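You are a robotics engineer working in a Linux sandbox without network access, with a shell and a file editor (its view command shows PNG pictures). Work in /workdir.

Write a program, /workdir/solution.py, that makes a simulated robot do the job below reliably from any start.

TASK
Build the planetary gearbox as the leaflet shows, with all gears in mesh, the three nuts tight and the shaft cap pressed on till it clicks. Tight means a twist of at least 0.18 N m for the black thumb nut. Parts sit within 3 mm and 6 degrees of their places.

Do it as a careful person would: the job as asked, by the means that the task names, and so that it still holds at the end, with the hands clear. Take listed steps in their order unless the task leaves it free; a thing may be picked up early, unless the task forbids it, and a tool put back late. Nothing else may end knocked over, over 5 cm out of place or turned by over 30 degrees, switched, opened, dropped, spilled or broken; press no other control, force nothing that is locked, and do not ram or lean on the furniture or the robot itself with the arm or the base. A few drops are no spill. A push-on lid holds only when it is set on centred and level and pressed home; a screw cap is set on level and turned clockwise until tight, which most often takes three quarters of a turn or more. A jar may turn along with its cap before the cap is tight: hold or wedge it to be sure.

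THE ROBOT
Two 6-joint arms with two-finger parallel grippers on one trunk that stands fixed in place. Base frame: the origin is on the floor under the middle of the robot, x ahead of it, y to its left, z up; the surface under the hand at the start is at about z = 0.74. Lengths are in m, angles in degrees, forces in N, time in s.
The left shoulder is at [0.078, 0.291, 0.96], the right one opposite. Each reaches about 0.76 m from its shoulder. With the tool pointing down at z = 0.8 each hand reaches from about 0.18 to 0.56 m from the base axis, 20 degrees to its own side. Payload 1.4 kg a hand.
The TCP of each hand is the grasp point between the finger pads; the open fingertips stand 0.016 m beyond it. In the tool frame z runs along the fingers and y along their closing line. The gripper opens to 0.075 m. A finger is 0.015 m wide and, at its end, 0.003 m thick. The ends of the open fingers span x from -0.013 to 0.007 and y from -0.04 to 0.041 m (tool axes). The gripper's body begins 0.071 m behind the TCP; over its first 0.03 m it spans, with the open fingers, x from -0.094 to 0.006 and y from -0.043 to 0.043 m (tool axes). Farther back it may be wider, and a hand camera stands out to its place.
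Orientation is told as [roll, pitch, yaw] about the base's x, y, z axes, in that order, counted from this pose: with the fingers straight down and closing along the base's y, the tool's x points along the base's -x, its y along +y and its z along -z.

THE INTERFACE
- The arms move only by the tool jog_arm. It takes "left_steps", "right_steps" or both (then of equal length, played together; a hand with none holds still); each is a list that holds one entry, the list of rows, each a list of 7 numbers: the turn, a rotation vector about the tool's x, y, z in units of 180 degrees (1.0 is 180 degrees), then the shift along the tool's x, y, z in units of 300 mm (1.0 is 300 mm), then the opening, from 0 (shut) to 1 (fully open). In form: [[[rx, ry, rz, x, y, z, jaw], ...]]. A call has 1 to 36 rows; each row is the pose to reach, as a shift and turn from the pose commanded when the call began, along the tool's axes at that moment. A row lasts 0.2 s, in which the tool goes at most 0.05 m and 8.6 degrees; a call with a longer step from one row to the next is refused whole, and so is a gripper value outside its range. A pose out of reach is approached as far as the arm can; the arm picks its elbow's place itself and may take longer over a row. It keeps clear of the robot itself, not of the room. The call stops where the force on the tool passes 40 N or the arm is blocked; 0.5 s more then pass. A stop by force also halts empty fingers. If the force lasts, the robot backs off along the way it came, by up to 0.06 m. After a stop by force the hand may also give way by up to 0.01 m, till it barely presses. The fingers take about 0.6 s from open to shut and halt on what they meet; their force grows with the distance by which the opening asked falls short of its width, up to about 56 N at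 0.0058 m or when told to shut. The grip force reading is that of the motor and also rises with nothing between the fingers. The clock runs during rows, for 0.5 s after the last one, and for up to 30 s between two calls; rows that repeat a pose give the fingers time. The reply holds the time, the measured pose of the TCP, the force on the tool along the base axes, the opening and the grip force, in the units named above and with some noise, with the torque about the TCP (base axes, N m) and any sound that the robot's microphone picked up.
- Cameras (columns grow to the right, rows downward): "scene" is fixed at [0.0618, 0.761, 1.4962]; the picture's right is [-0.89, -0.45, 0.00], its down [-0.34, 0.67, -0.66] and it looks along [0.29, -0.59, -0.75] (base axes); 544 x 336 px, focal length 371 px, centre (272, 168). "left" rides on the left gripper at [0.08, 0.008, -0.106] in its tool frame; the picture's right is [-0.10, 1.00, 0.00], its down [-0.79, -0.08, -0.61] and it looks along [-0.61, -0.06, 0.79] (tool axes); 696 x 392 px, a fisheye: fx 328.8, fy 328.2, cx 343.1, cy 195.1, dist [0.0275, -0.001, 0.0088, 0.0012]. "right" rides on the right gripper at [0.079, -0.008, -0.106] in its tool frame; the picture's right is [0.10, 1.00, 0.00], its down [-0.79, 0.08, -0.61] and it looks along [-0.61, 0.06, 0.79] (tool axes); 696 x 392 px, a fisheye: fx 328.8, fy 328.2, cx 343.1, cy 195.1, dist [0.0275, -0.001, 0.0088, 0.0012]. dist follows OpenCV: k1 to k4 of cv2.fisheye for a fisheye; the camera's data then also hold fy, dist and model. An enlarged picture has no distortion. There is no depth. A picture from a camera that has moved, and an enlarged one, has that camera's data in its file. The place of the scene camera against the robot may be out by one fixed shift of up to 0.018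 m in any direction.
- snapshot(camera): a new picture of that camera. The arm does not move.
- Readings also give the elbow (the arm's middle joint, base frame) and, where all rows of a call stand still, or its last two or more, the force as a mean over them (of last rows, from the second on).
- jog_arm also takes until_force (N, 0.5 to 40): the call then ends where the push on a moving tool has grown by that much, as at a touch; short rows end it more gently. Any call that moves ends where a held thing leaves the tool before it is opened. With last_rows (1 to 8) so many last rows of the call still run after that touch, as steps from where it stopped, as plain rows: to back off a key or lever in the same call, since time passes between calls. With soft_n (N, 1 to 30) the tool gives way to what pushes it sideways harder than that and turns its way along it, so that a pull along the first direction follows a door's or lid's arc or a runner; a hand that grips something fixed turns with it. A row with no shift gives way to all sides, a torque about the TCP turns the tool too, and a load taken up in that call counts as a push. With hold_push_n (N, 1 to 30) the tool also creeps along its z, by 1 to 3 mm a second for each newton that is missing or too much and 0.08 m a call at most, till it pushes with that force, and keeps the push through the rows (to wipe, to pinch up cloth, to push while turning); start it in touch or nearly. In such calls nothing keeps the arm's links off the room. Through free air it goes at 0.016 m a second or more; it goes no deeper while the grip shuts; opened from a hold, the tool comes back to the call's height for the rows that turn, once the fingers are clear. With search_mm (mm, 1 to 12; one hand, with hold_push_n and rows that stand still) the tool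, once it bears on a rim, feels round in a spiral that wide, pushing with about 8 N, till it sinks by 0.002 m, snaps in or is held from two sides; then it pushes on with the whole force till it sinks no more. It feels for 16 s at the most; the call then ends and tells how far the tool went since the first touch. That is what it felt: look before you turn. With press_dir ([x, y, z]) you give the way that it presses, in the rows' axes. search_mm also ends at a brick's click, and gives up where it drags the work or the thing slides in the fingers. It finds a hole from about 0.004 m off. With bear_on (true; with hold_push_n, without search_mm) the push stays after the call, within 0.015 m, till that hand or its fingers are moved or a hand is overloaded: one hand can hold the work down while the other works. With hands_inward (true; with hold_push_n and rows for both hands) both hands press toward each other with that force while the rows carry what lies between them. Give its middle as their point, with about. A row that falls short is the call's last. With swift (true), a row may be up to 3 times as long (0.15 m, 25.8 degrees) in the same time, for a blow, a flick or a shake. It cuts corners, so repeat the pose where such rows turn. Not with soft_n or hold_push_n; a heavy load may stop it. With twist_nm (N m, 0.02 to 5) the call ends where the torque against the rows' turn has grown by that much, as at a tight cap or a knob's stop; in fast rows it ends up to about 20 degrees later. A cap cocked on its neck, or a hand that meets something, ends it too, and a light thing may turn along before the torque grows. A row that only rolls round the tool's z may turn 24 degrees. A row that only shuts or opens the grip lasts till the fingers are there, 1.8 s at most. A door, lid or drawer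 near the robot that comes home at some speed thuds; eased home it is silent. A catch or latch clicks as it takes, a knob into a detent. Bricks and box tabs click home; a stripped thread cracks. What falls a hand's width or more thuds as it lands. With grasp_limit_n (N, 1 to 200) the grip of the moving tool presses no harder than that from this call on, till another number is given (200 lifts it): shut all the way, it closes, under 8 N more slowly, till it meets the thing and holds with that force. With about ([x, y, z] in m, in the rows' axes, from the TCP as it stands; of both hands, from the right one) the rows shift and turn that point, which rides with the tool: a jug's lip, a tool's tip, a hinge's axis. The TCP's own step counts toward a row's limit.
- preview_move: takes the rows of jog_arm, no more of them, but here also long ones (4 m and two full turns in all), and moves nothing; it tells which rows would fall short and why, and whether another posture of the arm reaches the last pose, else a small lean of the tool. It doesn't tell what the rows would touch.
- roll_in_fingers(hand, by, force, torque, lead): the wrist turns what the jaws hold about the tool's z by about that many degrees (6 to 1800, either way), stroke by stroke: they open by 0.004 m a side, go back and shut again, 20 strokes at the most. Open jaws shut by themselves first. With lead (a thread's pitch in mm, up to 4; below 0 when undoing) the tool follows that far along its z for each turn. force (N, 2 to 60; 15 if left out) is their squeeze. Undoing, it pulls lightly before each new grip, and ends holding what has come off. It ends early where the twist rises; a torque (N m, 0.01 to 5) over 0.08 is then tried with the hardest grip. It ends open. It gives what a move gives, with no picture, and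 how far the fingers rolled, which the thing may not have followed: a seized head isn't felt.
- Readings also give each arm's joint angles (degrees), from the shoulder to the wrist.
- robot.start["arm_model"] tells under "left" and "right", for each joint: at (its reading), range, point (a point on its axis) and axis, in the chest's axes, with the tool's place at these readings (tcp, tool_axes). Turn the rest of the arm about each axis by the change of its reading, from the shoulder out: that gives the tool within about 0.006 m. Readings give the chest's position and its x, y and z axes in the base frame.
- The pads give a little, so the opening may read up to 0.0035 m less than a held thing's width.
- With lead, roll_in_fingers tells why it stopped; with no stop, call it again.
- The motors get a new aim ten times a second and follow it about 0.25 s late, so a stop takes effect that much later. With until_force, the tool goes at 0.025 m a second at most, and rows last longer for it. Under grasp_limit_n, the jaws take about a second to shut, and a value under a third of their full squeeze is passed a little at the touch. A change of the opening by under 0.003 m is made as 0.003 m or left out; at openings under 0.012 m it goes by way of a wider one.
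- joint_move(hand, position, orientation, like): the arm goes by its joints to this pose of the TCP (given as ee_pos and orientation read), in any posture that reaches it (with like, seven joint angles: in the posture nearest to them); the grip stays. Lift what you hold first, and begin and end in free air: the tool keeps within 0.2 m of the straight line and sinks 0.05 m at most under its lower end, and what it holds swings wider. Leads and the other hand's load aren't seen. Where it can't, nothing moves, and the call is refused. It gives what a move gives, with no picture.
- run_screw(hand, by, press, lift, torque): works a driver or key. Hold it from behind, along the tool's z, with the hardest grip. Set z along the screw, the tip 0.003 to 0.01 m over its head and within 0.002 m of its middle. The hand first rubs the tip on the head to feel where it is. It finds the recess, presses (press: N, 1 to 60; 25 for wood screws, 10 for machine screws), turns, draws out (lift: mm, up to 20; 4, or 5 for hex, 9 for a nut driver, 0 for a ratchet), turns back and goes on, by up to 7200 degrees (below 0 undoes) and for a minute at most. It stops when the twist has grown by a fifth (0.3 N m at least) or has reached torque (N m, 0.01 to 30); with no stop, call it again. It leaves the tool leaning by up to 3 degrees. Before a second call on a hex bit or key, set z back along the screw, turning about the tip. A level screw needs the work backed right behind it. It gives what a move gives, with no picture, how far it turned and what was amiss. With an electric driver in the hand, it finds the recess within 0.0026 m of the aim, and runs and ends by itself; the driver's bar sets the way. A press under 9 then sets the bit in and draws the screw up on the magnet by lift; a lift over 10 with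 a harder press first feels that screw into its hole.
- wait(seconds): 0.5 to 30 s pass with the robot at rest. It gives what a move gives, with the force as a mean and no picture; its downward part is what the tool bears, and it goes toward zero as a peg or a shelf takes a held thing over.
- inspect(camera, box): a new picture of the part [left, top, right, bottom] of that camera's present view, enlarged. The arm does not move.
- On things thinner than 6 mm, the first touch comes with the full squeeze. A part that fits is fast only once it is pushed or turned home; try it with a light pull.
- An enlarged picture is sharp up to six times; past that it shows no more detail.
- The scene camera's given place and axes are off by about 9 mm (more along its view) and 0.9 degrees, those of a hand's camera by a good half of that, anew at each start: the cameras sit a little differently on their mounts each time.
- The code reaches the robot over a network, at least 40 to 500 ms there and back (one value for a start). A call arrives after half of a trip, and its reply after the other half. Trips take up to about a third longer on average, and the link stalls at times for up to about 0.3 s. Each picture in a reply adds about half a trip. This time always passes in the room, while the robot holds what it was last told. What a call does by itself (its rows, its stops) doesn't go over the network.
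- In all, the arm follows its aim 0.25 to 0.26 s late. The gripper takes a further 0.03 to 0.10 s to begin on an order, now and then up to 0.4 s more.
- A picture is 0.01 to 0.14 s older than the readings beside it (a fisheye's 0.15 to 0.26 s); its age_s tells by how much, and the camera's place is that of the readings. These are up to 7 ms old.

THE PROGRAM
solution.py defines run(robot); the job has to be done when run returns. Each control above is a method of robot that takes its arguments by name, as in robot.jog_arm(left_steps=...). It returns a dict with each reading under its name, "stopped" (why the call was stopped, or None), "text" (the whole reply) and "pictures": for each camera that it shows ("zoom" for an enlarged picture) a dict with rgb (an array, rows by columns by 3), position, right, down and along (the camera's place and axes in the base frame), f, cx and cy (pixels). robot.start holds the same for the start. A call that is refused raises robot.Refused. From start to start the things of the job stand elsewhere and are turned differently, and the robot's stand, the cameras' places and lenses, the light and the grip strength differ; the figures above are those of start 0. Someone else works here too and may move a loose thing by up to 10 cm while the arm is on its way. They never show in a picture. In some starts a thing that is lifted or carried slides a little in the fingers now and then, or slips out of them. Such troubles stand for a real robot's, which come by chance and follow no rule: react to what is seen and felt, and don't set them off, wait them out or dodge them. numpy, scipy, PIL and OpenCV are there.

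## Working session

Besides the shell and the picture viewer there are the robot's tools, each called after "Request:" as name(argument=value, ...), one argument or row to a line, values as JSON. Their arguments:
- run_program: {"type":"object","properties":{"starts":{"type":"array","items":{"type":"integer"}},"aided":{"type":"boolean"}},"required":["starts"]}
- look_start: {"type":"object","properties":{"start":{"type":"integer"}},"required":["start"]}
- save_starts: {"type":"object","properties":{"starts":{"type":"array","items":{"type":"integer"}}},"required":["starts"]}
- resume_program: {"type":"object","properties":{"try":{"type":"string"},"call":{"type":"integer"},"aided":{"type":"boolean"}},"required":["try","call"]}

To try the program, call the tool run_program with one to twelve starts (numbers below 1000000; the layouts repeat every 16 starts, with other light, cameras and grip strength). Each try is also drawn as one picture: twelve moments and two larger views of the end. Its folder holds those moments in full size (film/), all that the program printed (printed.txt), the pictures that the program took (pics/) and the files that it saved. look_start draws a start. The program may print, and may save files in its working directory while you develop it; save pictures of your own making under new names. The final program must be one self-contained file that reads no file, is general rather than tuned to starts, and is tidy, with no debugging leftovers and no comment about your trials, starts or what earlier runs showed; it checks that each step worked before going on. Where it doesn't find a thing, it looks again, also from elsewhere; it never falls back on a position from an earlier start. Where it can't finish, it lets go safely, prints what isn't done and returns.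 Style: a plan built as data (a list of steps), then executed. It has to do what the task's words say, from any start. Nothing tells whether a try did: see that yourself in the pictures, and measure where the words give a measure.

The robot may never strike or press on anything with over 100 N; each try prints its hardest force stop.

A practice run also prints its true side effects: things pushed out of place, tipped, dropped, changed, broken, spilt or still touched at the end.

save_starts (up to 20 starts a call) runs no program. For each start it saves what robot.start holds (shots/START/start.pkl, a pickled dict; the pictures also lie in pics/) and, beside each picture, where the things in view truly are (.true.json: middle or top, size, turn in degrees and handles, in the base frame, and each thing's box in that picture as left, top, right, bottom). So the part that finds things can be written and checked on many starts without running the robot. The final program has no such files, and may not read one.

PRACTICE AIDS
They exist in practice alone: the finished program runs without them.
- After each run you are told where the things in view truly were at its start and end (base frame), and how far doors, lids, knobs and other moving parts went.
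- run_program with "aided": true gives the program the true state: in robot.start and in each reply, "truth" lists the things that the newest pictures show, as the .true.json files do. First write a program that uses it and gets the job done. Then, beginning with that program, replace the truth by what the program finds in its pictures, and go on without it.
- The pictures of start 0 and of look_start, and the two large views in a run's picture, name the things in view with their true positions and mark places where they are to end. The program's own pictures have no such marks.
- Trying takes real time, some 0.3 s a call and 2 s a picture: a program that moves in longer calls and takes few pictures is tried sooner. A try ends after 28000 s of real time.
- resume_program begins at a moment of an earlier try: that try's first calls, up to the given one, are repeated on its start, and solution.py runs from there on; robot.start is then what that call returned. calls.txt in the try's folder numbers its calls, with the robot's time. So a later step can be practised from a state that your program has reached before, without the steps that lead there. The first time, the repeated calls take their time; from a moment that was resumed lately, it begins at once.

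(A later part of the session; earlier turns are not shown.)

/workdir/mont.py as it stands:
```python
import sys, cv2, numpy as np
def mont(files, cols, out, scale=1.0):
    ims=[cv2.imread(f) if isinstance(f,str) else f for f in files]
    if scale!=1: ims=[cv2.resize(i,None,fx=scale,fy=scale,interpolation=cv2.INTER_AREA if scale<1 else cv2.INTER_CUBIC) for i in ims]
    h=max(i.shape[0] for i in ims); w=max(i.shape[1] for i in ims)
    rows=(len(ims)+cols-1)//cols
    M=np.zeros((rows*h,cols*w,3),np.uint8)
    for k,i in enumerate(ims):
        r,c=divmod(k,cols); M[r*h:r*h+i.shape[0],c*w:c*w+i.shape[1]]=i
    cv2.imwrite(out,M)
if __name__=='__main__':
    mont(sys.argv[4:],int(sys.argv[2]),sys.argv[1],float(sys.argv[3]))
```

```bash
cd /workdir && head -c 3500 runs/003_start0/printed.txt; echo; grep '^cmd' runs/003_start0/printed.txt | sed 's/\[0, 0, 0\]//; s/\[[^]]*\] t / t /; s/real.*//' | cut -c1-100 | head -52; cd runs/003_start0/pics; ls; python3 /workdir/mont.py /workdir/v/m.png 3 1 0[1-9]*.png 00[1-9]*.png
```

```text
/workdir/runs/003_start0 ['.link', 'solution.py', 'printed.txt', 'pics'] True
cmd [0.42 0.15 0.95] [0, 0, 0] err mm [ 0.3  0.5 -0.6] [-0.2, -0.2, 0.0] [-6.6, 2.7, -2.1] [20.2, 36.9, 0.0, 62.7, 80.3, 89.9, 20.3] t 1.7 real 0.87 [] None
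time: 1.7
left_ee_pos: [0.4203, 0.1505, 0.9494]
left_orientation: [-0.2, -0.2, 0.0]
left_contact_force: [-6.6, 2.7, -2.1]
left_wrist_torque: [0.04, -0.02, 0.01]
left_finger_gap: 0.075
left_finger_force: 0.1
left_joint angles: [20.2, 36.9, 0.0, 62.7, 80.3, 89.9, 20.3]
left_elbow: [0.2272, 0.2381, 1.1711]
right_ee_pos: [0.2806, -0.433, 1.0148]
right_orientation: [-0.5, -0.1, -0.2]
right_contact_force: [-0.2, 0.5, 0.7]
right_wrist_torque: [-0.03, 0.02, -0.04]
right_finger_gap: 0.075
right_finger_force: 0.0
right_joint angles: [-26.5, 5.4, 0.0, 91.0, 83.3, 90.4, -26.3]
right_elbow: [0.1, -0.3201, 1.223]
left joints allow a turn about the tool's z of: [140.0, -100.0]
chest position: [0.0001, -0.0, 0.9602]
chest axes: [[1.0, 0.0, 0.0], [0.0, 1.0, 0.0], [0.0, 0.0, 1.0]]
dict_keys(['stopped', 'text', 'time', 'left_ee_pos', 'left_orientation', 'left_contact_force', 'left_wrist_torque', 'left_finger_gap', 'left_finger_force', 'left_joint angles', 'left_elbow', 'right_ee_pos', 'right_orientation', 'right_contact_force', 'right_wrist_torque', 'right_finger_gap', 'right_finger_force', 'right_joint angles', 'right_elbow', "left joints allow a turn about the tool's z of", 'chest position', 'chest axes', 'pictures'])
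time: 3.4
left_ee_pos: [0.4207, 0.1505, 0.9497]
left_orientation: [-0.2, -0.1, 0.1]
left_contact_force: [-3.7, 0.8, -0.4]
left_mean force: [-4.27, 1.11, -1.14]
left_wrist_torque: [0.0, -0.04, 0.01]
left_finger_gap: 0.075
left_finger_force: 0.1
left_joint angles: [20.2, 37.0, 0.0, 62.4, 80.4, 89.9, 20.3]
left_elbow: [0.2279, 0.2379, 1.171]
right_ee_pos: [0.2806, -0.433, 1.0148]
right_orientation: [-0.5, -0.1, -0.2]
right_contact_force: [-0.3, -0.7, 0.2]
right_mean force: [0.34, -0.25, 0.12]
right_wrist_torque: [-0.02, 0.01, 0.0]
right_finger_gap: 0.075
right_finger_force: 0.1
right_joint angles: [-26.5, 5.4, 0.0, 91.0, 83.3, 90.4, -26.3]
right_elbow: [0.1, -0.3201, 1.223]
chest position: [0.0001, -0.0, 0.9602]
chest axes: [[1.0, 0.0, 0.0], [0.0, 1.0, 0.0], [0.0, 0.0, 1.0]]
cmd [0.421 0.15  0.95 ] [0, 0, 0] err mm [1.2 0.4 0. ] [-0.2, -0.2, 0.1] [6.7, -3.0, 2.2] [20.2, 37.4, 0.0, 61.6, 80.7, 89.9, 20.2] t 4.4 real 0.44 [] None
cmd [0.422 0.15  0.95 ] [0, 0, 0] err mm [0.5 0.3 0. ] [-0.2, -0.1, 0.1] [-9.0, 3.6, -2.6] [20.2, 37.6, 0.0, 61.3, 80.9, 89.9, 20.2] t 5.3 real 0.47 [] None
cmd [0.423 0.15  0.95 ] [0, 0, 0] err mm [-0.1  0.   0.4] [-0.2, -0.2, 0.1] [-4.6, 0.7, -0.9] [20.2, 37.7, 0.0, 61.1, 81.0, 89.9, 20.3] t 6.3 real 0.63 [] None
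cmd [0.424 0.15  0.95 ] [0, 0, 0] err mm [0.5 0.6 0.4] [-0.2, -0.2, 0.1] [-5.2, 1.0, -1.1] [20.1, 38.1, 0.0, 60.5, 81.2, 89.9, 20.1] t 7.2 real 0.43 [] None
cmd [0.425 0.15  0.95 ] [0, 0, 0] err mm [0.6 0.7 0.7] [-0.2, -0.1, 0.1] [-5.0, 1.5, -2.2] [20.0, 38.5, 0.0, 59.8, 81.6, 89.9, 20.0] t 8.2 real 0.44 [] None
cmd [0.426 0.15  0.95 ] [0, 0, 0] err mm [ 0.5  0.  -0.3] [-0.2, -0.1, 0.0] [-5.4, 1.7, -0.7] [20.0, 38.8, 0.0, 59.5, 81.6, 89.9, 20.0] t 9.2 real 0.44 [] None
cmd [0.427 0.15  0.95 ] [0, 0, 0] err mm [-0.1  0.4  0.1] [-0.2, -0.1, 0.1] [-8.4, 3.2, -2.2] [20.0, 38.9, 0.0, 59.1, 81.8, 89.9, 20.0] t 10.2 real 0.45 [] None
cmd [0.428 0.15  0.95 ] [0, 0, 0] err mm [0.7 0.4 0.7] [-0.2, -0.2, 0.1] [-5.3, 1.5, -1.7] [19.9, 39.3, 0.0, 58.4, 82.1, 89.9, 19.9] t 11.2 real 0.62 [] 
cmd [0.42 0.15 0.95]  err mm [ 0.3  0.5 -0.6] [-0.2, -0.2, 0.0] [-6.6, 2.7, -2.1]  t 1.7 
cmd [0.421 0.15  0.95 ]  err mm [1.2 0.4 0. ] [-0.2, -0.2, 0.1] [6.7, -3.0, 2.2]  t 4.4 
cmd [0.422 0.15  0.95 ]  err mm [0.5 0.3 0. ] [-0.2, -0.1, 0.1] [-9.0, 3.6, -2.6]  t 5.3 
cmd [0.423 0.15  0.95 ]  err mm [-0.1  0.   0.4] [-0.2, -0.2, 0.1] [-4.6, 0.7, -0.9]  t 6.3 
cmd [0.424 0.15  0.95 ]  err mm [0.5 0.6 0.4] [-0.2, -0.2, 0.1] [-5.2, 1.0, -1.1]  t 7.2 
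cmd [0.425 0.15  0.95 ]  err mm [0.6 0.7 0.7] [-0.2, -0.1, 0.1] [-5.0, 1.5, -2.2]  t 8.2 
cmd [0.426 0.15  0.95 ]  err mm [ 0.5  0.  -0.3] [-0.2, -0.1, 0.0] [-5.4, 1.7, -0.7]  t 9.2 
cmd [0.427 0.15  0.95 ]  err mm [-0.1  0.4  0.1] [-0.2, -0.1, 0.1] [-8.4, 3.2, -2.2]  t 10.2 
cmd [0.428 0.15  0.95 ]  err mm [0.7 0.4 0.7] [-0.2, -0.2, 0.1] [-5.3, 1.5, -1.7]  t 11.2 
cmd [0.427 0.15  0.95 ]  err mm [ 0.   0.6 -0.3] [0.0, 0.2, 0.0] [-6.5, 1.4, -2.1]  t 12.2 
cmd [0.426 0.15  0.95 ]  err mm [ 0.3  0.3 -0.5] [-0.1, 0.2, 0.0] [5.7, -2.5, 1.2]  t 13.2 
cmd [0.425 0.15  0.95 ]  err mm [ 0.1  0.7 -0.3] [0.0, 0.3, -0.1] [6.6, -2.3, -0.5]  t 14.1 
cmd [0.424 0.15  0.95 ]  err mm [-0.3  0.3 -0.5] [0.0, 0.3, -0.1] [3.9, -0.7, 1.5]  t 15.1 
cmd [0.423 0.15  0.95 ]  err mm [-0.3  0.6 -1.1] [0.0, 0.3, -0.1] [4.8, -1.2, 0.6]  t 16.1 
cmd [0.422 0.15  0.95 ]  err mm [-0.2  0.4 -1.2] [-0.1, 0.2, -0.1] [5.3, -0.8, 0.9]  t 17.0 
cmd [0.421 0.15  0.95 ]  err mm [ 0.6  0.9 -0.8] [0.0, 0.2, -0.1] [4.5, -1.3, 1.4]  t 18.0 
cmd [0.42 0.15 0.95]  err mm [ 0.2  0.8 -0.8] [0.0, 0.2, -0.1] [4.8, -0.7, 0.5]  t 19.0 
cmd [0.419 0.15  0.95 ]  err mm [ 0.2  0.9 -0.5] [0.0, 0.2, -0.1] [4.7, -1.3, 1.0]  t 20.0 
cmd [0.418 0.15  0.95 ]  err mm [ 0.3  0.6 -1. ] [-0.1, 0.2, -0.1] [9.1, -3.7, 2.4]  t 20.9 
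cmd [0.417 0.15  0.95 ]  err mm [ 0.2  0.7 -0.4] [0.0, 0.2, -0.1] [3.9, -0.5, 0.7]  t 21.9 
cmd [0.416 0.15  0.95 ]  err mm [ 0.2  0.7 -0.9] [0.0, 0.3, -0.1] [3.7, -1.2, 0.9]  t 22.9 
cmd [0.417 0.15  0.95 ]  err mm [-0.5  0.6 -0.4] [-0.1, 0.2, -0.1] [0.3, 0.8, -1.3]  t 23.8 
cmd [0.418 0.15  0.95 ]  err mm [-0.1  0.9  0.9] [-0.2, 0.0, -0.1] [-3.3, 1.9, -1.0]  t 24.8 
cmd [0.419 0.15  0.95 ]  err mm [-0.3  0.7  0.2] [-0.1, 0.0, -0.1] [-8.1, 2.9, -2.7]  t 25.7 
cmd [0.42 0.15 0.95]  err mm [0.8 0.1 0.6] [-0.2, -0.1, 0.0] [-2.5, 1.1, -1.4]  t 26.7 
cmd [0.42  0.151 0.95 ]  err mm [ 0.   0.2 -0.6] [-0.1, 0.0, 0.0] [8.9, -3.5, 1.7]  t 27.8 
cmd [0.42  0.152 0.95 ]  err mm [-0.1 -0.8 -0.5] [-0.1, 0.1, 0.1] [-0.7, 0.2, -1.1]  t 28.8 
cmd [0.42  0.153 0.95 ]  err mm [-0.3 -0.7 -1. ] [0.0, 0.2, 0.1] [4.0, -0.7, 1.5]  t 29.7 
cmd [0.42  0.154 0.95 ]  err mm [ 0.1 -0.6 -1. ] [0.0, 0.2, 0.2] [4.4, -1.0, 1.0]  t 30.7 
cmd [0.42  0.155 0.95 ]  err mm [ 0.4 -0.6 -0.9] [0.0, 0.2, 0.2] [3.2, -1.6, 0.2]  t 31.7 
cmd [0.42  0.156 0.95 ]  err mm [-0.1 -0.1 -0.5] [-0.1, 0.2, 0.2] [7.6, -2.7, 1.8]  t 32.6 
cmd [0.42  0.157 0.95 ]  err mm [-0.2 -1.1 -0.7] [0.0, 0.2, 0.2] [4.2, -1.5, 2.1]  t 33.6 
cmd [0.42  0.158 0.95 ]  err mm [ 0.  -0.3 -1.1] [0.0, 0.3, 0.1] [5.0, -2.1, 1.2]  t 34.6 
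cmd [0.42  0.157 0.95 ]  err mm [-0.2 -0.2 -1. ] [0.0, 0.2, 0.1] [-1.1, 0.3, -0.7]  t 35.5 
cmd [0.42  0.156 0.95 ]  err mm [ 0.3 -0.1 -0.4] [-0.1, 0.0, 0.0] [6.1, -1.9, 1.2]  t 36.5 
cmd [0.42  0.155 0.95 ]  err mm [0.2 0.4 0.2] [-0.1, 0.0, -0.1] [-3.8, 2.0, -2.1]  t 37.4 
cmd [0.42  0.154 0.95 ]  err mm [-0.1  0.5 -0.1] [-0.1, 0.0, -0.1] [1.1, 0.0, 0.6]  t 38.4 
cmd [0.42  0.153 0.95 ]  err mm [-0.3  0.6  0.1] [-0.1, 0.0, -0.1] [-3.0, 1.6, -0.5]  t 39.4 
cmd [0.42  0.152 0.95 ]  err mm [-0.2  0.5  0.2] [-0.1, 0.0, -0.1] [-7.3, 3.2, -1.6]  t 40.3 
cmd [0.42  0.151 0.95 ]  err mm [0.1 0.3 0.7] [-0.2, -0.1, -0.1] [-3.6, 1.7, -1.3]  t 41.3 
cmd [0.42 0.15 0.95]  err mm [-0.3  0.6 -0.1] [-0.1, 0.0, -0.1] [-2.6, 1.4, -0.5]  t 42.2 
cmd [0.42  0.149 0.95 ]  err mm [-0.4  0.6  0.4] [-0.2, -0.1, -0.1] [-4.8, 1.6, -1.1]  t 43.2 
cmd [0.42  0.148 0.95 ]  err mm [0.5 0.4 0.8] [-0.2, -0.1, -0.1] [3.0, -0.5, 1.4]  t 44.1 
cmd [0.42  0.147 0.95 ]  err mm [0.1 0.5 0.6] [-0.2, -0.1, -0.1] [-3.8, 2.6, -0.8]  t 45.1 
cmd [0.42  0.146 0.95 ]  err mm [0.  0.4 0.3] [-0.1, 0.0, -0.1] [-1.3, 0.9, -1.0]  t 46.1 
cmd [0.42  0.147 0.95 ]  err mm [ 0.2 -0.3  0.6] [-0.2, -0.1, -0.1] [-3.6, 1.2, -0.5]  t 47.0 
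cmd [0.42  0.148 0.95 ]  err mm [-0.3 -0.6 -0.3] [-0.1, 0.1, 0.0] [2.4, -0.9, 0.8]  t 48.0 
cmd [0.42  0.149 0.95 ]  err mm [-0.2 -0.2  0.1] [-0.1, 0.1, 0.1] [-7.4, 2.5, -1.8]  t 49.0 
cmd [0.42 0.15 0.95]  err mm [-0.6 -0.2 -0.7] [-0.1, 0.2, 0.1] [6.6, -2.3, 1.8]  t 50.0 
cmd [0.42  0.15  0.951]  err mm [-0.6 -0.5 -0.6] [-0.1, 0.2, 0.1] [-0.5, -0.6, -1.3]  t 50.9 
cmd [0.42  0.15  0.952]  err mm [-0.4 -0.6 -0.9] [-0.1, 0.1, 0.1] [0.1, 0.3, -0.9]  t 51.9 
cmd [0.42  0.15  0.953]  err mm [-0.3 -0.6 -0.3] [-0.1, 0.0, 0.1] [-2.3, 1.2, -0.8]  t 52.8 
000_left.json
000_left.png
000_right.json
000_right.png
000_scene.json
000_scene.png
087_left.json
087_left.png
091_left.json
091_left.png
092_zoom.json
092_zoom.png[ WARN:0@0.035] global loadsave.cpp:275 findDecoder imread_('00[1-9]*.png'): can't open/read file: check file path/integrity
Traceback (most recent call last):
  File "/workdir/mont.py", line 12, in <module>
    mont(sys.argv[4:],int(sys.argv[2]),sys.argv[1],float(sys.argv[3]))
    ~~~~^^^^^^^^^^^^^^^^^^^^^^^^^^^^^^^^^^^^^^^^^^^^^^^^^^^^^^^^^^^^^^
  File "/workdir/mont.py", line 5, in mont
    h=max(i.shape[0] for i in ims); w=max(i.shape[1] for i in ims)
  File "/workdir/mont.py", line 5, in <genexpr>
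    h=max(i.shape[0] for i in ims); w=max(i.shape[1] for i in ims)
          ^^^^^^^
AttributeError: 'NoneType' object has no attribute 'shape'
```

```bash
cd /workdir/runs/003_start0/pics; python3 /workdir/mont.py /workdir/v/m.png 3 1 087_left.png 091_left.png 092_zoom.png; cat 092_zoom.json
```

```text
{"position": [0.3416, 0.1574, 1.0558], "right": [0.0944, 0.9956, -0.0014], "down": [0.7875, -0.0739, 0.6119], "along": [0.6091, -0.0589, -0.7909], "f": 1461.4, "cx": 338.7, "cy": 443.5, "age_s": 0.152}
```

View /workdir/v/m.png

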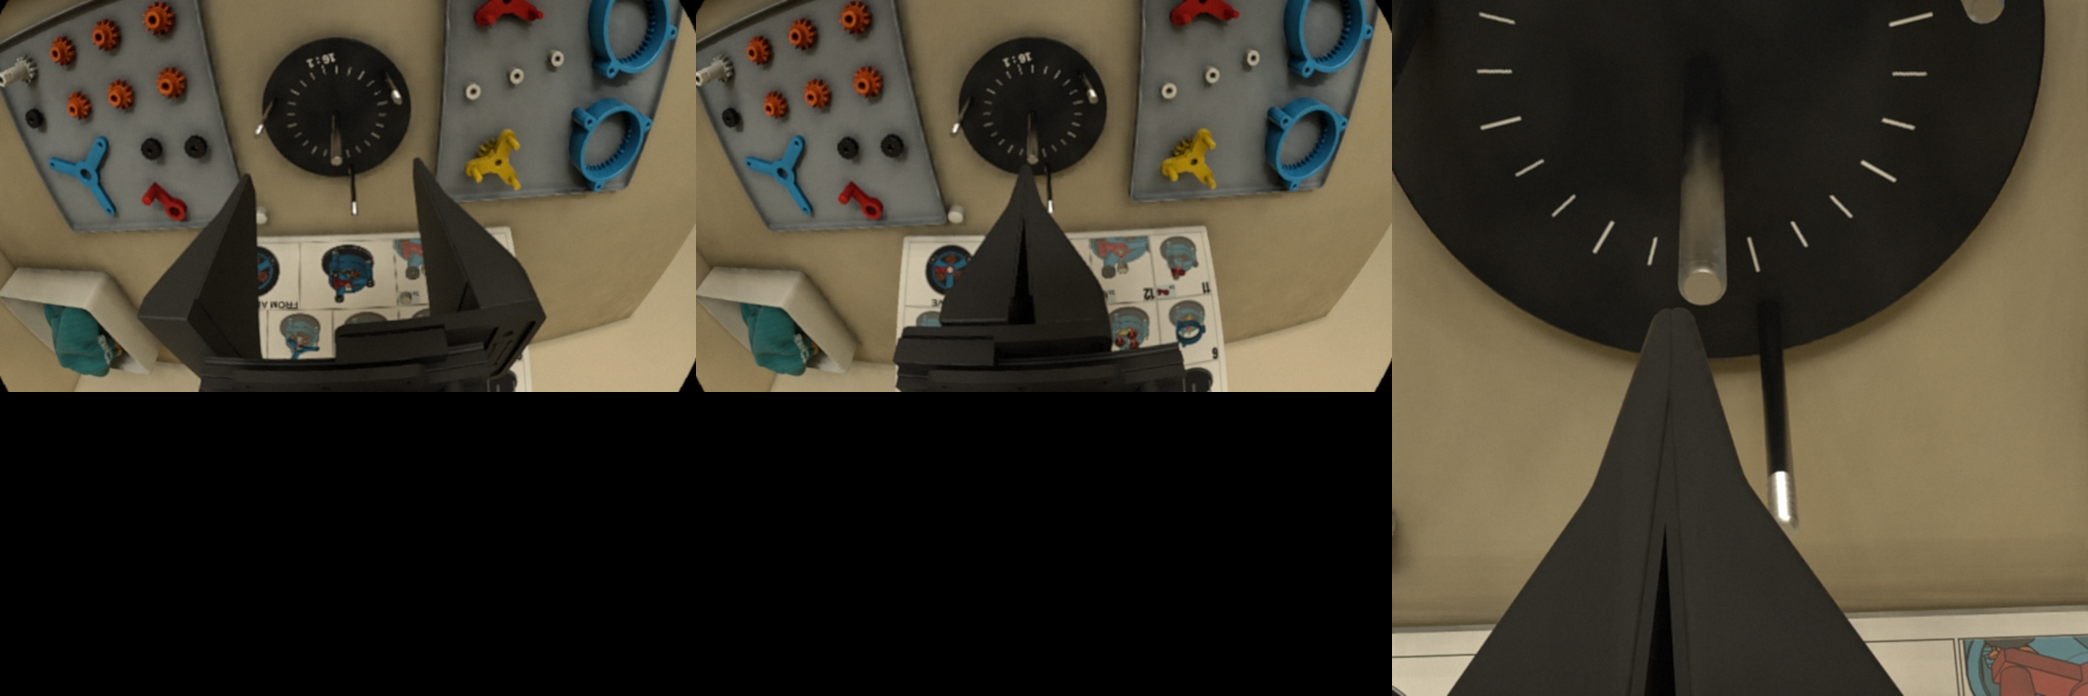

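View /workdir/runs/003_start0/film.png

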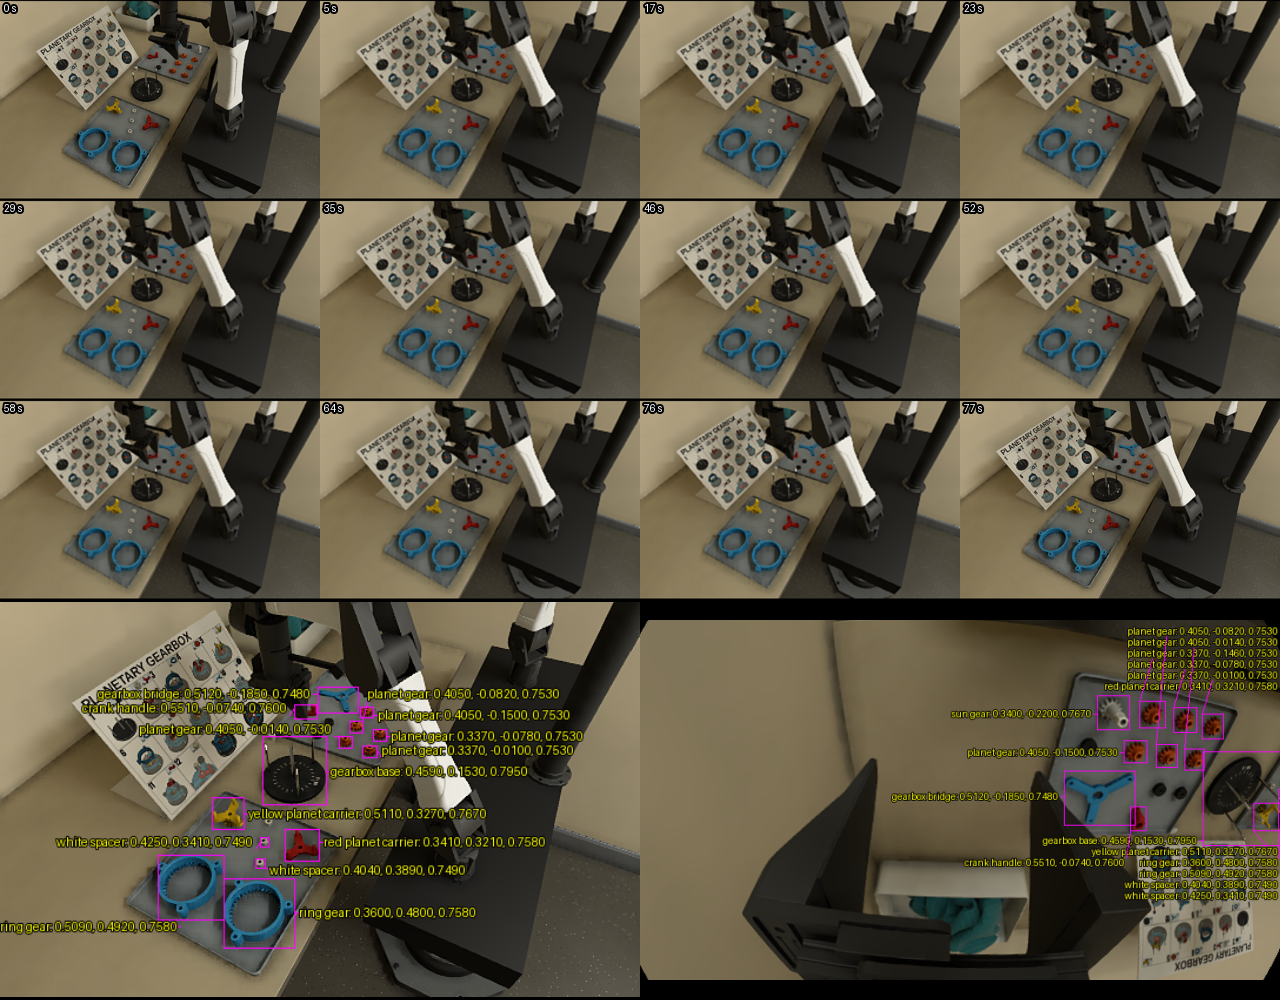

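```bash
cd /workdir && cat > dev.py <<'E'
import numpy as np, pickle, time
from scipy.spatial.transform import Rotation as Rot
R0=np.diag([-1.,1,-1])
def RofO(o): return Rot.from_euler('xyz',o,degrees=True).as_matrix()@R0
def fish(pic,X):
    d=np.atleast_2d(X)-pic['position']; x,y,z=d@pic['right'],d@pic['down'],d@pic['along']
    if 'dist' not in pic: return np.c_[pic['f']*x/z+pic['cx'],pic['f']*y/z+pic['cy']]
    r=np.hypot(x,y)+1e-12; t=np.arctan2(r,z); k=pic['dist']; td=t*(1+k[0]*t**2+k[1]*t**4+k[2]*t**6+k[3]*t**8)
    return np.c_[pic['f']*td*x/r+pic['cx'],pic['fy']*td*y/r+pic['cy']]
class Arm:
    def __init__(s,robot,side):
        s.r=robot;s.side=side;st=robot.start
        s.P=np.array(st[side+'_ee_pos']);s.R=RofO(st[side+'_orientation']);s.last=st;s.jaw=st[side+'_finger_gap']/0.075
        s.cam=robot.start['pictures'].get(side) or robot.snapshot(camera=side)['pictures'][side]
        c=s.cam; s.cp=s.R.T@(c['position']-s.P); s.cR=s.R.T@np.c_[c['right'],c['down'],c['along']]
        s.log=[]
    def go(s,p,o,jaw=None,hold=2,step=0.03,**kw):
        if jaw is not None: s.jaw=jaw
        Rt=RofO(o) if np.ndim(o)==1 else o
        d=s.R.T@(np.array(p)-s.P); rv=Rot.from_matrix(s.R.T@Rt).as_rotvec()
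        n=int(max(1,np.ceil(np.linalg.norm(d)/step),np.ceil(np.degrees(np.linalg.norm(rv))/7)))
        rows=[list(rv/np.pi*k/n)+list(d/0.3*k/n)+[s.jaw] for k in range(1,n+1)]
        rows+= [rows[-1]]*hold
        r=s.r.jog_arm(**{s.side+'_steps':[rows]},**kw)
        s.P=np.array(p,float);s.R=Rt;s.last=r
        e=(np.array(r[s.side+'_ee_pos'])-s.P)*1000
        if np.linalg.norm(e)>3 or r['stopped']: print('err',np.round(p,3),np.round(e,1),r['stopped'],r[s.side+'_joint angles'])
        return r
    def pic(s):
        c=dict(s.cam); R=RofO(s.last[s.side+'_orientation']); c['position']=np.array(s.last[s.side+'_ee_pos'])+R@s.cp
        c['right'],c['down'],c['along']=(R@s.cR).T; return c
    def shot(s,tag,X=None,half=None):
        if X is None: r=s.r.snapshot(camera=s.side); p=r['pictures'][s.side]
        else:
            c=s.pic(); u=fish(c,np.array(X))[0]; h=max(58,half/np.linalg.norm(np.array(X)-c['position'])*c['f'])
            b=[int(max(0,u[0]-h)),int(max(0,u[1]-h)),int(min(696,u[0]+h)),int(min(392,u[1]+h))]
            r=s.r.inspect(camera=s.side,box=b); p=r['pictures']['zoom']
        s.log.append(dict(tag=tag,side=s.side,pic=p,q=s.last[s.side+'_joint angles'],pos=s.last[s.side+'_ee_pos'],ori=s.last[s.side+'_orientation'],gap=s.last[s.side+'_finger_gap'],cmd=(s.P,s.R)))
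        return p
    def aim(s,X,dist,o,ang=0):
        """put X on the camera ray that is ang degrees above the optical axis"""
        R=RofO(o); a=np.radians(ang); ray=R@s.cR@np.array([0,-np.sin(a),np.cos(a)])
        return s.go(np.array(X)-ray*dist-R@s.cp,R)
E
cat > solution.py <<'E'
import sys; sys.path.insert(0,'/workdir')
from dev import *
def run(robot):
    L=Arm(robot,'left'); R=Arm(robot,'right')
    B=[0.459,0.153,0.77]
    for o,d in [([0,0,0],0.30),([0,20,0],0.27),([0,-20,0],0.30),([0,-35,-20],0.3),([0,0,-60],0.3),([0,0,-100],0.3),([0,0,40],0.3),([0,0,80],0.3),([20,0,0],0.3),([-20,0,0],0.3),([0,0,-20],0.4),([0,0,-20],0.29)]:
        L.aim(B,d,o,18); L.shot('base_s'); L.shot('base',B,0.09)
    L.go([0.38,0.3,0.93],[0,0,0])
    for n,X,h,d in [('red',[0.341,0.321,0.755],0.045,0.21),('spacer',[0.404,0.389,0.749],0.02,0.19),('ring',[0.36,0.48,0.758],0.075,0.24),('yellow',[0.511,0.327,0.765],0.045,0.22)]:
        for o in ([0,15,0],[0,-25,0],[0,0,-70]):
            L.aim(X,d,o,20); L.shot(n,X,h)
        L.go(L.P+[0,0,0.03],[0,0,0])
    L.go([0.3,0.4,1.0],[0,0,0])
    R.go([0.35,-0.25,0.95],[0,0,0])
    for n,X,h,d in [('planet',[0.337,-0.146,0.753],0.02,0.2),('sun',[0.34,-0.22,0.767],0.03,0.21),('bridge',[0.512,-0.185,0.748],0.075,0.24),('crank',[0.551,-0.074,0.76],0.04,0.21),('nut',[0.47,-0.07,0.75],0.03,0.2)]:
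        for o in ([0,15,20],[0,-25,20],[0,0,70]):
            R.aim(X,d,o,20); R.shot(n,X,h)
        R.go(R.P+[0,0,0.03],[0,0,20])
    pickle.dump(L.log+R.log,open('log.pkl','wb'))
E
```

```text
(no output)
```

Request:
run_program(
  starts=[0],
)

```text
start 0: the program ran to its end; ended at 152 s after 102 calls; force stops 0; side effects: none; picture: runs/004_start0/film.png
truly, at the start (base frame, m): gearbox base middle [0.459, 0.153, 0.795], turned -80.0 degrees; red planet carrier middle [0.341, 0.321, 0.758], turned -81.0 degrees; yellow planet carrier middle [0.511, 0.327, 0.767], turned -106.0 degrees; ring gear middle [0.36, 0.48, 0.758], turned -119.0 degrees; planet gear middle [0.337, -0.01, 0.753], turned -90.0 degrees; planet gear middle [0.337, -0.078, 0.753], turned -73.0 degrees; planet gear middle [0.337, -0.146, 0.753], turned -56.0 degrees; ring gear middle [0.509, 0.492, 0.758], turned -91.0 degrees; planet gear middle [0.405, -0.014, 0.753], turned -81.0 degrees; planet gear middle [0.405, -0.082, 0.753], turned -64.0 degrees; planet gear middle [0.405, -0.15, 0.753], turned -47.0 degrees; sun gear middle [0.34, -0.22, 0.767], turned -90.0 degrees; gearbox bridge middle [0.512, -0.185, 0.748], turned -82.0 degrees; crank handle middle [0.551, -0.074, 0.76], turned -148.0 degrees; white spacer middle [0.404, 0.389, 0.749], turned -91.0 degrees; white spacer middle [0.425, 0.341, 0.749], turned -91.0 degrees
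truly, at the end (base frame, m): gearbox base middle [0.459, 0.153, 0.795], turned -80.0 degrees; red planet carrier middle [0.341, 0.321, 0.758], turned -81.0 degrees; yellow planet carrier middle [0.511, 0.327, 0.767], turned -106.0 degrees; ring gear middle [0.36, 0.48, 0.758], turned -119.0 degrees; planet gear middle [0.337, -0.01, 0.753], turned -90.0 degrees; planet gear middle [0.337, -0.078, 0.753], turned -73.0 degrees; planet gear middle [0.337, -0.146, 0.753], turned -56.0 degrees; ring gear middle [0.509, 0.492, 0.758], turned -91.0 degrees; planet gear middle [0.405, -0.014, 0.753], turned -81.0 degrees; planet gear middle [0.405, -0.082, 0.753], turned -64.0 degrees; planet gear middle [0.405, -0.15, 0.753], turned -47.0 degrees; sun gear middle [0.34, -0.22, 0.767], turned -90.0 degrees; gearbox bridge middle [0.512, -0.185, 0.748], turned -82.0 degrees; crank handle middle [0.551, -0.074, 0.76], turned -148.0 degrees; white spacer middle [0.404, 0.389, 0.749], turned -91.0 degrees; white spacer middle [0.425, 0.341, 0.749], turned -91.0 degrees
1.3 -15.4] None [7.4, 4.4, 0.0, 135.9, 29.0, 91.2, -62.4]
err [0.345 0.306 0.879] [-20.5   1.6 -17.3] None [-1.5, 4.4, 0.0, 127.0, 38.1, 89.9, -2.0]
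err [0.444 0.387 0.816] [-10.7   1.1   2.8] None [-11.6, 45.6, 0.0, 79.0, 59.7, 90.7, -11.7]
err [0.391 0.387 0.826] [-12.3   1.4  -7.6] None [-18.9, 7.9, 0.0, 141.5, -3.2, 79.2, -15.6]
err [0.409 0.368 0.824] [-12.    0.7  -3.3] None [-5.1, 19.2, 0.0, 120.9, 29.5, 88.8, -74.7]
err [0.409 0.368 0.854] [-17.2   0.7  -5. ] None [-11.3, 20.7, 0.0, 109.7, 39.3, 88.0, -11.5]
err [0.398 0.479 0.875] [-20.8   1.3  -6.8] None [-26.0, 36.4, 0.0, 82.9, 64.6, 91.6, -25.6]
err [0.314 0.479 0.872] [-19.6   0.2 -22.7] None [-45.9, -1.7, 0.0, 141.2, 14.2, 65.5, -40.1]
err [0.362 0.474 0.881] [-20.7   0.7 -14.2] None [-26.8, 8.9, 0.0, 121.9, 39.9, 85.1, -96.4]
err [0.362 0.474 0.911] [-26.8   1.1 -14.2] None [-31.3, 14.1, 0.0, 106.9, 50.0, 84.7, -31.2]
err [0.549 0.326 0.862] [-23.2  18.2  18.5] None [-4.9, 61.7, 0.0, 33.6, 82.3, 90.2, -5.2]
err [0.478 0.326 0.864] [-43.5  17.    6.2] None [-7.9, 7.3, 0.0, 128.4, 7.4, 85.1, -6.2]
err [0.514 0.315 0.869] [-43.9  17.3  14.9] None [1.3, 25.3, 0.0, 96.3, 45.9, 90.2, -68.7]
err [0.514 0.315 0.899] [-50.4  17.2  13.5] None [-4.5, 28.6, 0.0, 83.2, 55.8, 89.2, -4.5]
err [0.3 0.4 1. ] [-67.4  18.2 -35.4] None [-33.0, -15.5, 0.0, 120.4, 64.6, 83.7, -32.3]
err [ 0.548 -0.173  0.864] [-84.  -12.6  11.9] None [16.4, 59.5, 0.0, 41.2, 87.8, 90.5, -3.4]
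err [ 0.47  -0.201  0.862] [-81.5 -13.2   0.7] None [13.8, 3.8, 0.0, 131.7, 13.3, 86.9, -5.1]
err [ 0.515 -0.179  0.87 ] [-83.9 -13.8   6.7] None [21.1, 28.5, 0.0, 92.1, 53.1, 90.1, -48.8]
err [ 0.515 -0.179  0.9  ] [-85.9 -14.8   5.9] None [16.4, 30.2, 0.0, 82.3, 61.3, 89.7, -3.7]
err [ 0.588 -0.06   0.846] [-119.8  -64.6   30.6] None [22.9, 64.0, 0.0, 31.3, 89.1, 90.0, 2.9]
err [ 0.527 -0.082  0.852] [-116.4  -63.3   17.7] None [24.5, 8.6, 0.0, 127.2, 7.1, 92.6, 3.6]
err [ 0.556 -0.059  0.854] [-115.2  -62.4   28.2] None [29.8, 31.1, 0.0, 87.3, 49.2, 92.0, -40.2]
err [ 0.556 -0.059  0.884] [-121.2  -64.3   27.3] None [25.1, 30.5, 0.0, 80.7, 56.0, 91.0, 4.8]
err [ 0.508 -0.056  0.826] [-108.5  -61.3   19.5] None [27.5, 42.0, 0.0, 78.5, 61.8, 89.8, 7.3]
err [ 0.453 -0.076  0.834] [-109.3  -60.2    5.9] None [32.7, 1.7, 0.0, 143.2, -1.9, 97.8, 10.1]
err [ 0.476 -0.052  0.834] [-109.9  -61.1   12. ] None [37.0, 22.3, 0.0, 109.2, 36.5, 93.7, -33.3]
err [ 0.476 -0.052  0.864] [-115.5  -63.4   11.7] None [31.4, 19.2, 0.0, 105.3, 43.0, 92.6, 11.0]
```

```bash
cd /workdir && head -8 runs/004_start0/printed.txt; python3 - <<'E'
import pickle,cv2
from mont import mont
L=pickle.load(open('runs/004_start0/log.pkl','rb'))
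b=lambda e:e['pic']['rgb'][...,::-1].copy()
mont([b(e) for e in L if e['tag']=='base'],4,'v/m.png',0.7)
mont([b(e) for e in L if e['tag'] in('red','spacer','ring','yellow')],3,'v/m2.png',0.7)
mont([b(e) for e in L if e['side']=='right'][:6],3,'v/m3.png',0.8)
E
```

```text
err [0.498 0.154 0.913] [-43.   -2.6  26.6] None [18.4, 47.2, 0.0, 47.1, 85.4, 89.3, 18.5]
err [0.378 0.155 0.928] [-53.7   1.7  -8.8] None [35.6, -11.9, 0.0, 133.4, 26.7, 110.4, 29.6]
err [0.348 0.196 0.902] [-43.9   1.6 -17.3] None [30.2, -31.1, 0.0, 162.5, -1.9, 102.4, 2.5]
err [0.45  0.173 0.947] [-62.3   0.8  11.8] None [28.6, 10.6, 0.0, 98.7, 54.9, 97.8, -32.4]
err [0.465 0.174 0.947] [-63.1   1.4  15.9] None [30.4, 8.9, 0.0, 101.8, 54.1, 98.6, -70.4]
err [0.441 0.14  0.947] [-62.1   1.1   9. ] None [23.4, 7.9, 0.0, 101.7, 54.2, 96.8, 62.2]
err [0.453 0.132 0.947] [-61.9   1.1  12.6] None [23.3, 5.1, 0.0, 105.8, 53.0, 96.9, 102.0]
err [0.437 0.095 0.937] [-58.8   0.    8.9] None [39.9, 30.8, 0.0, 74.0, 75.1, 116.4, 43.3]
```

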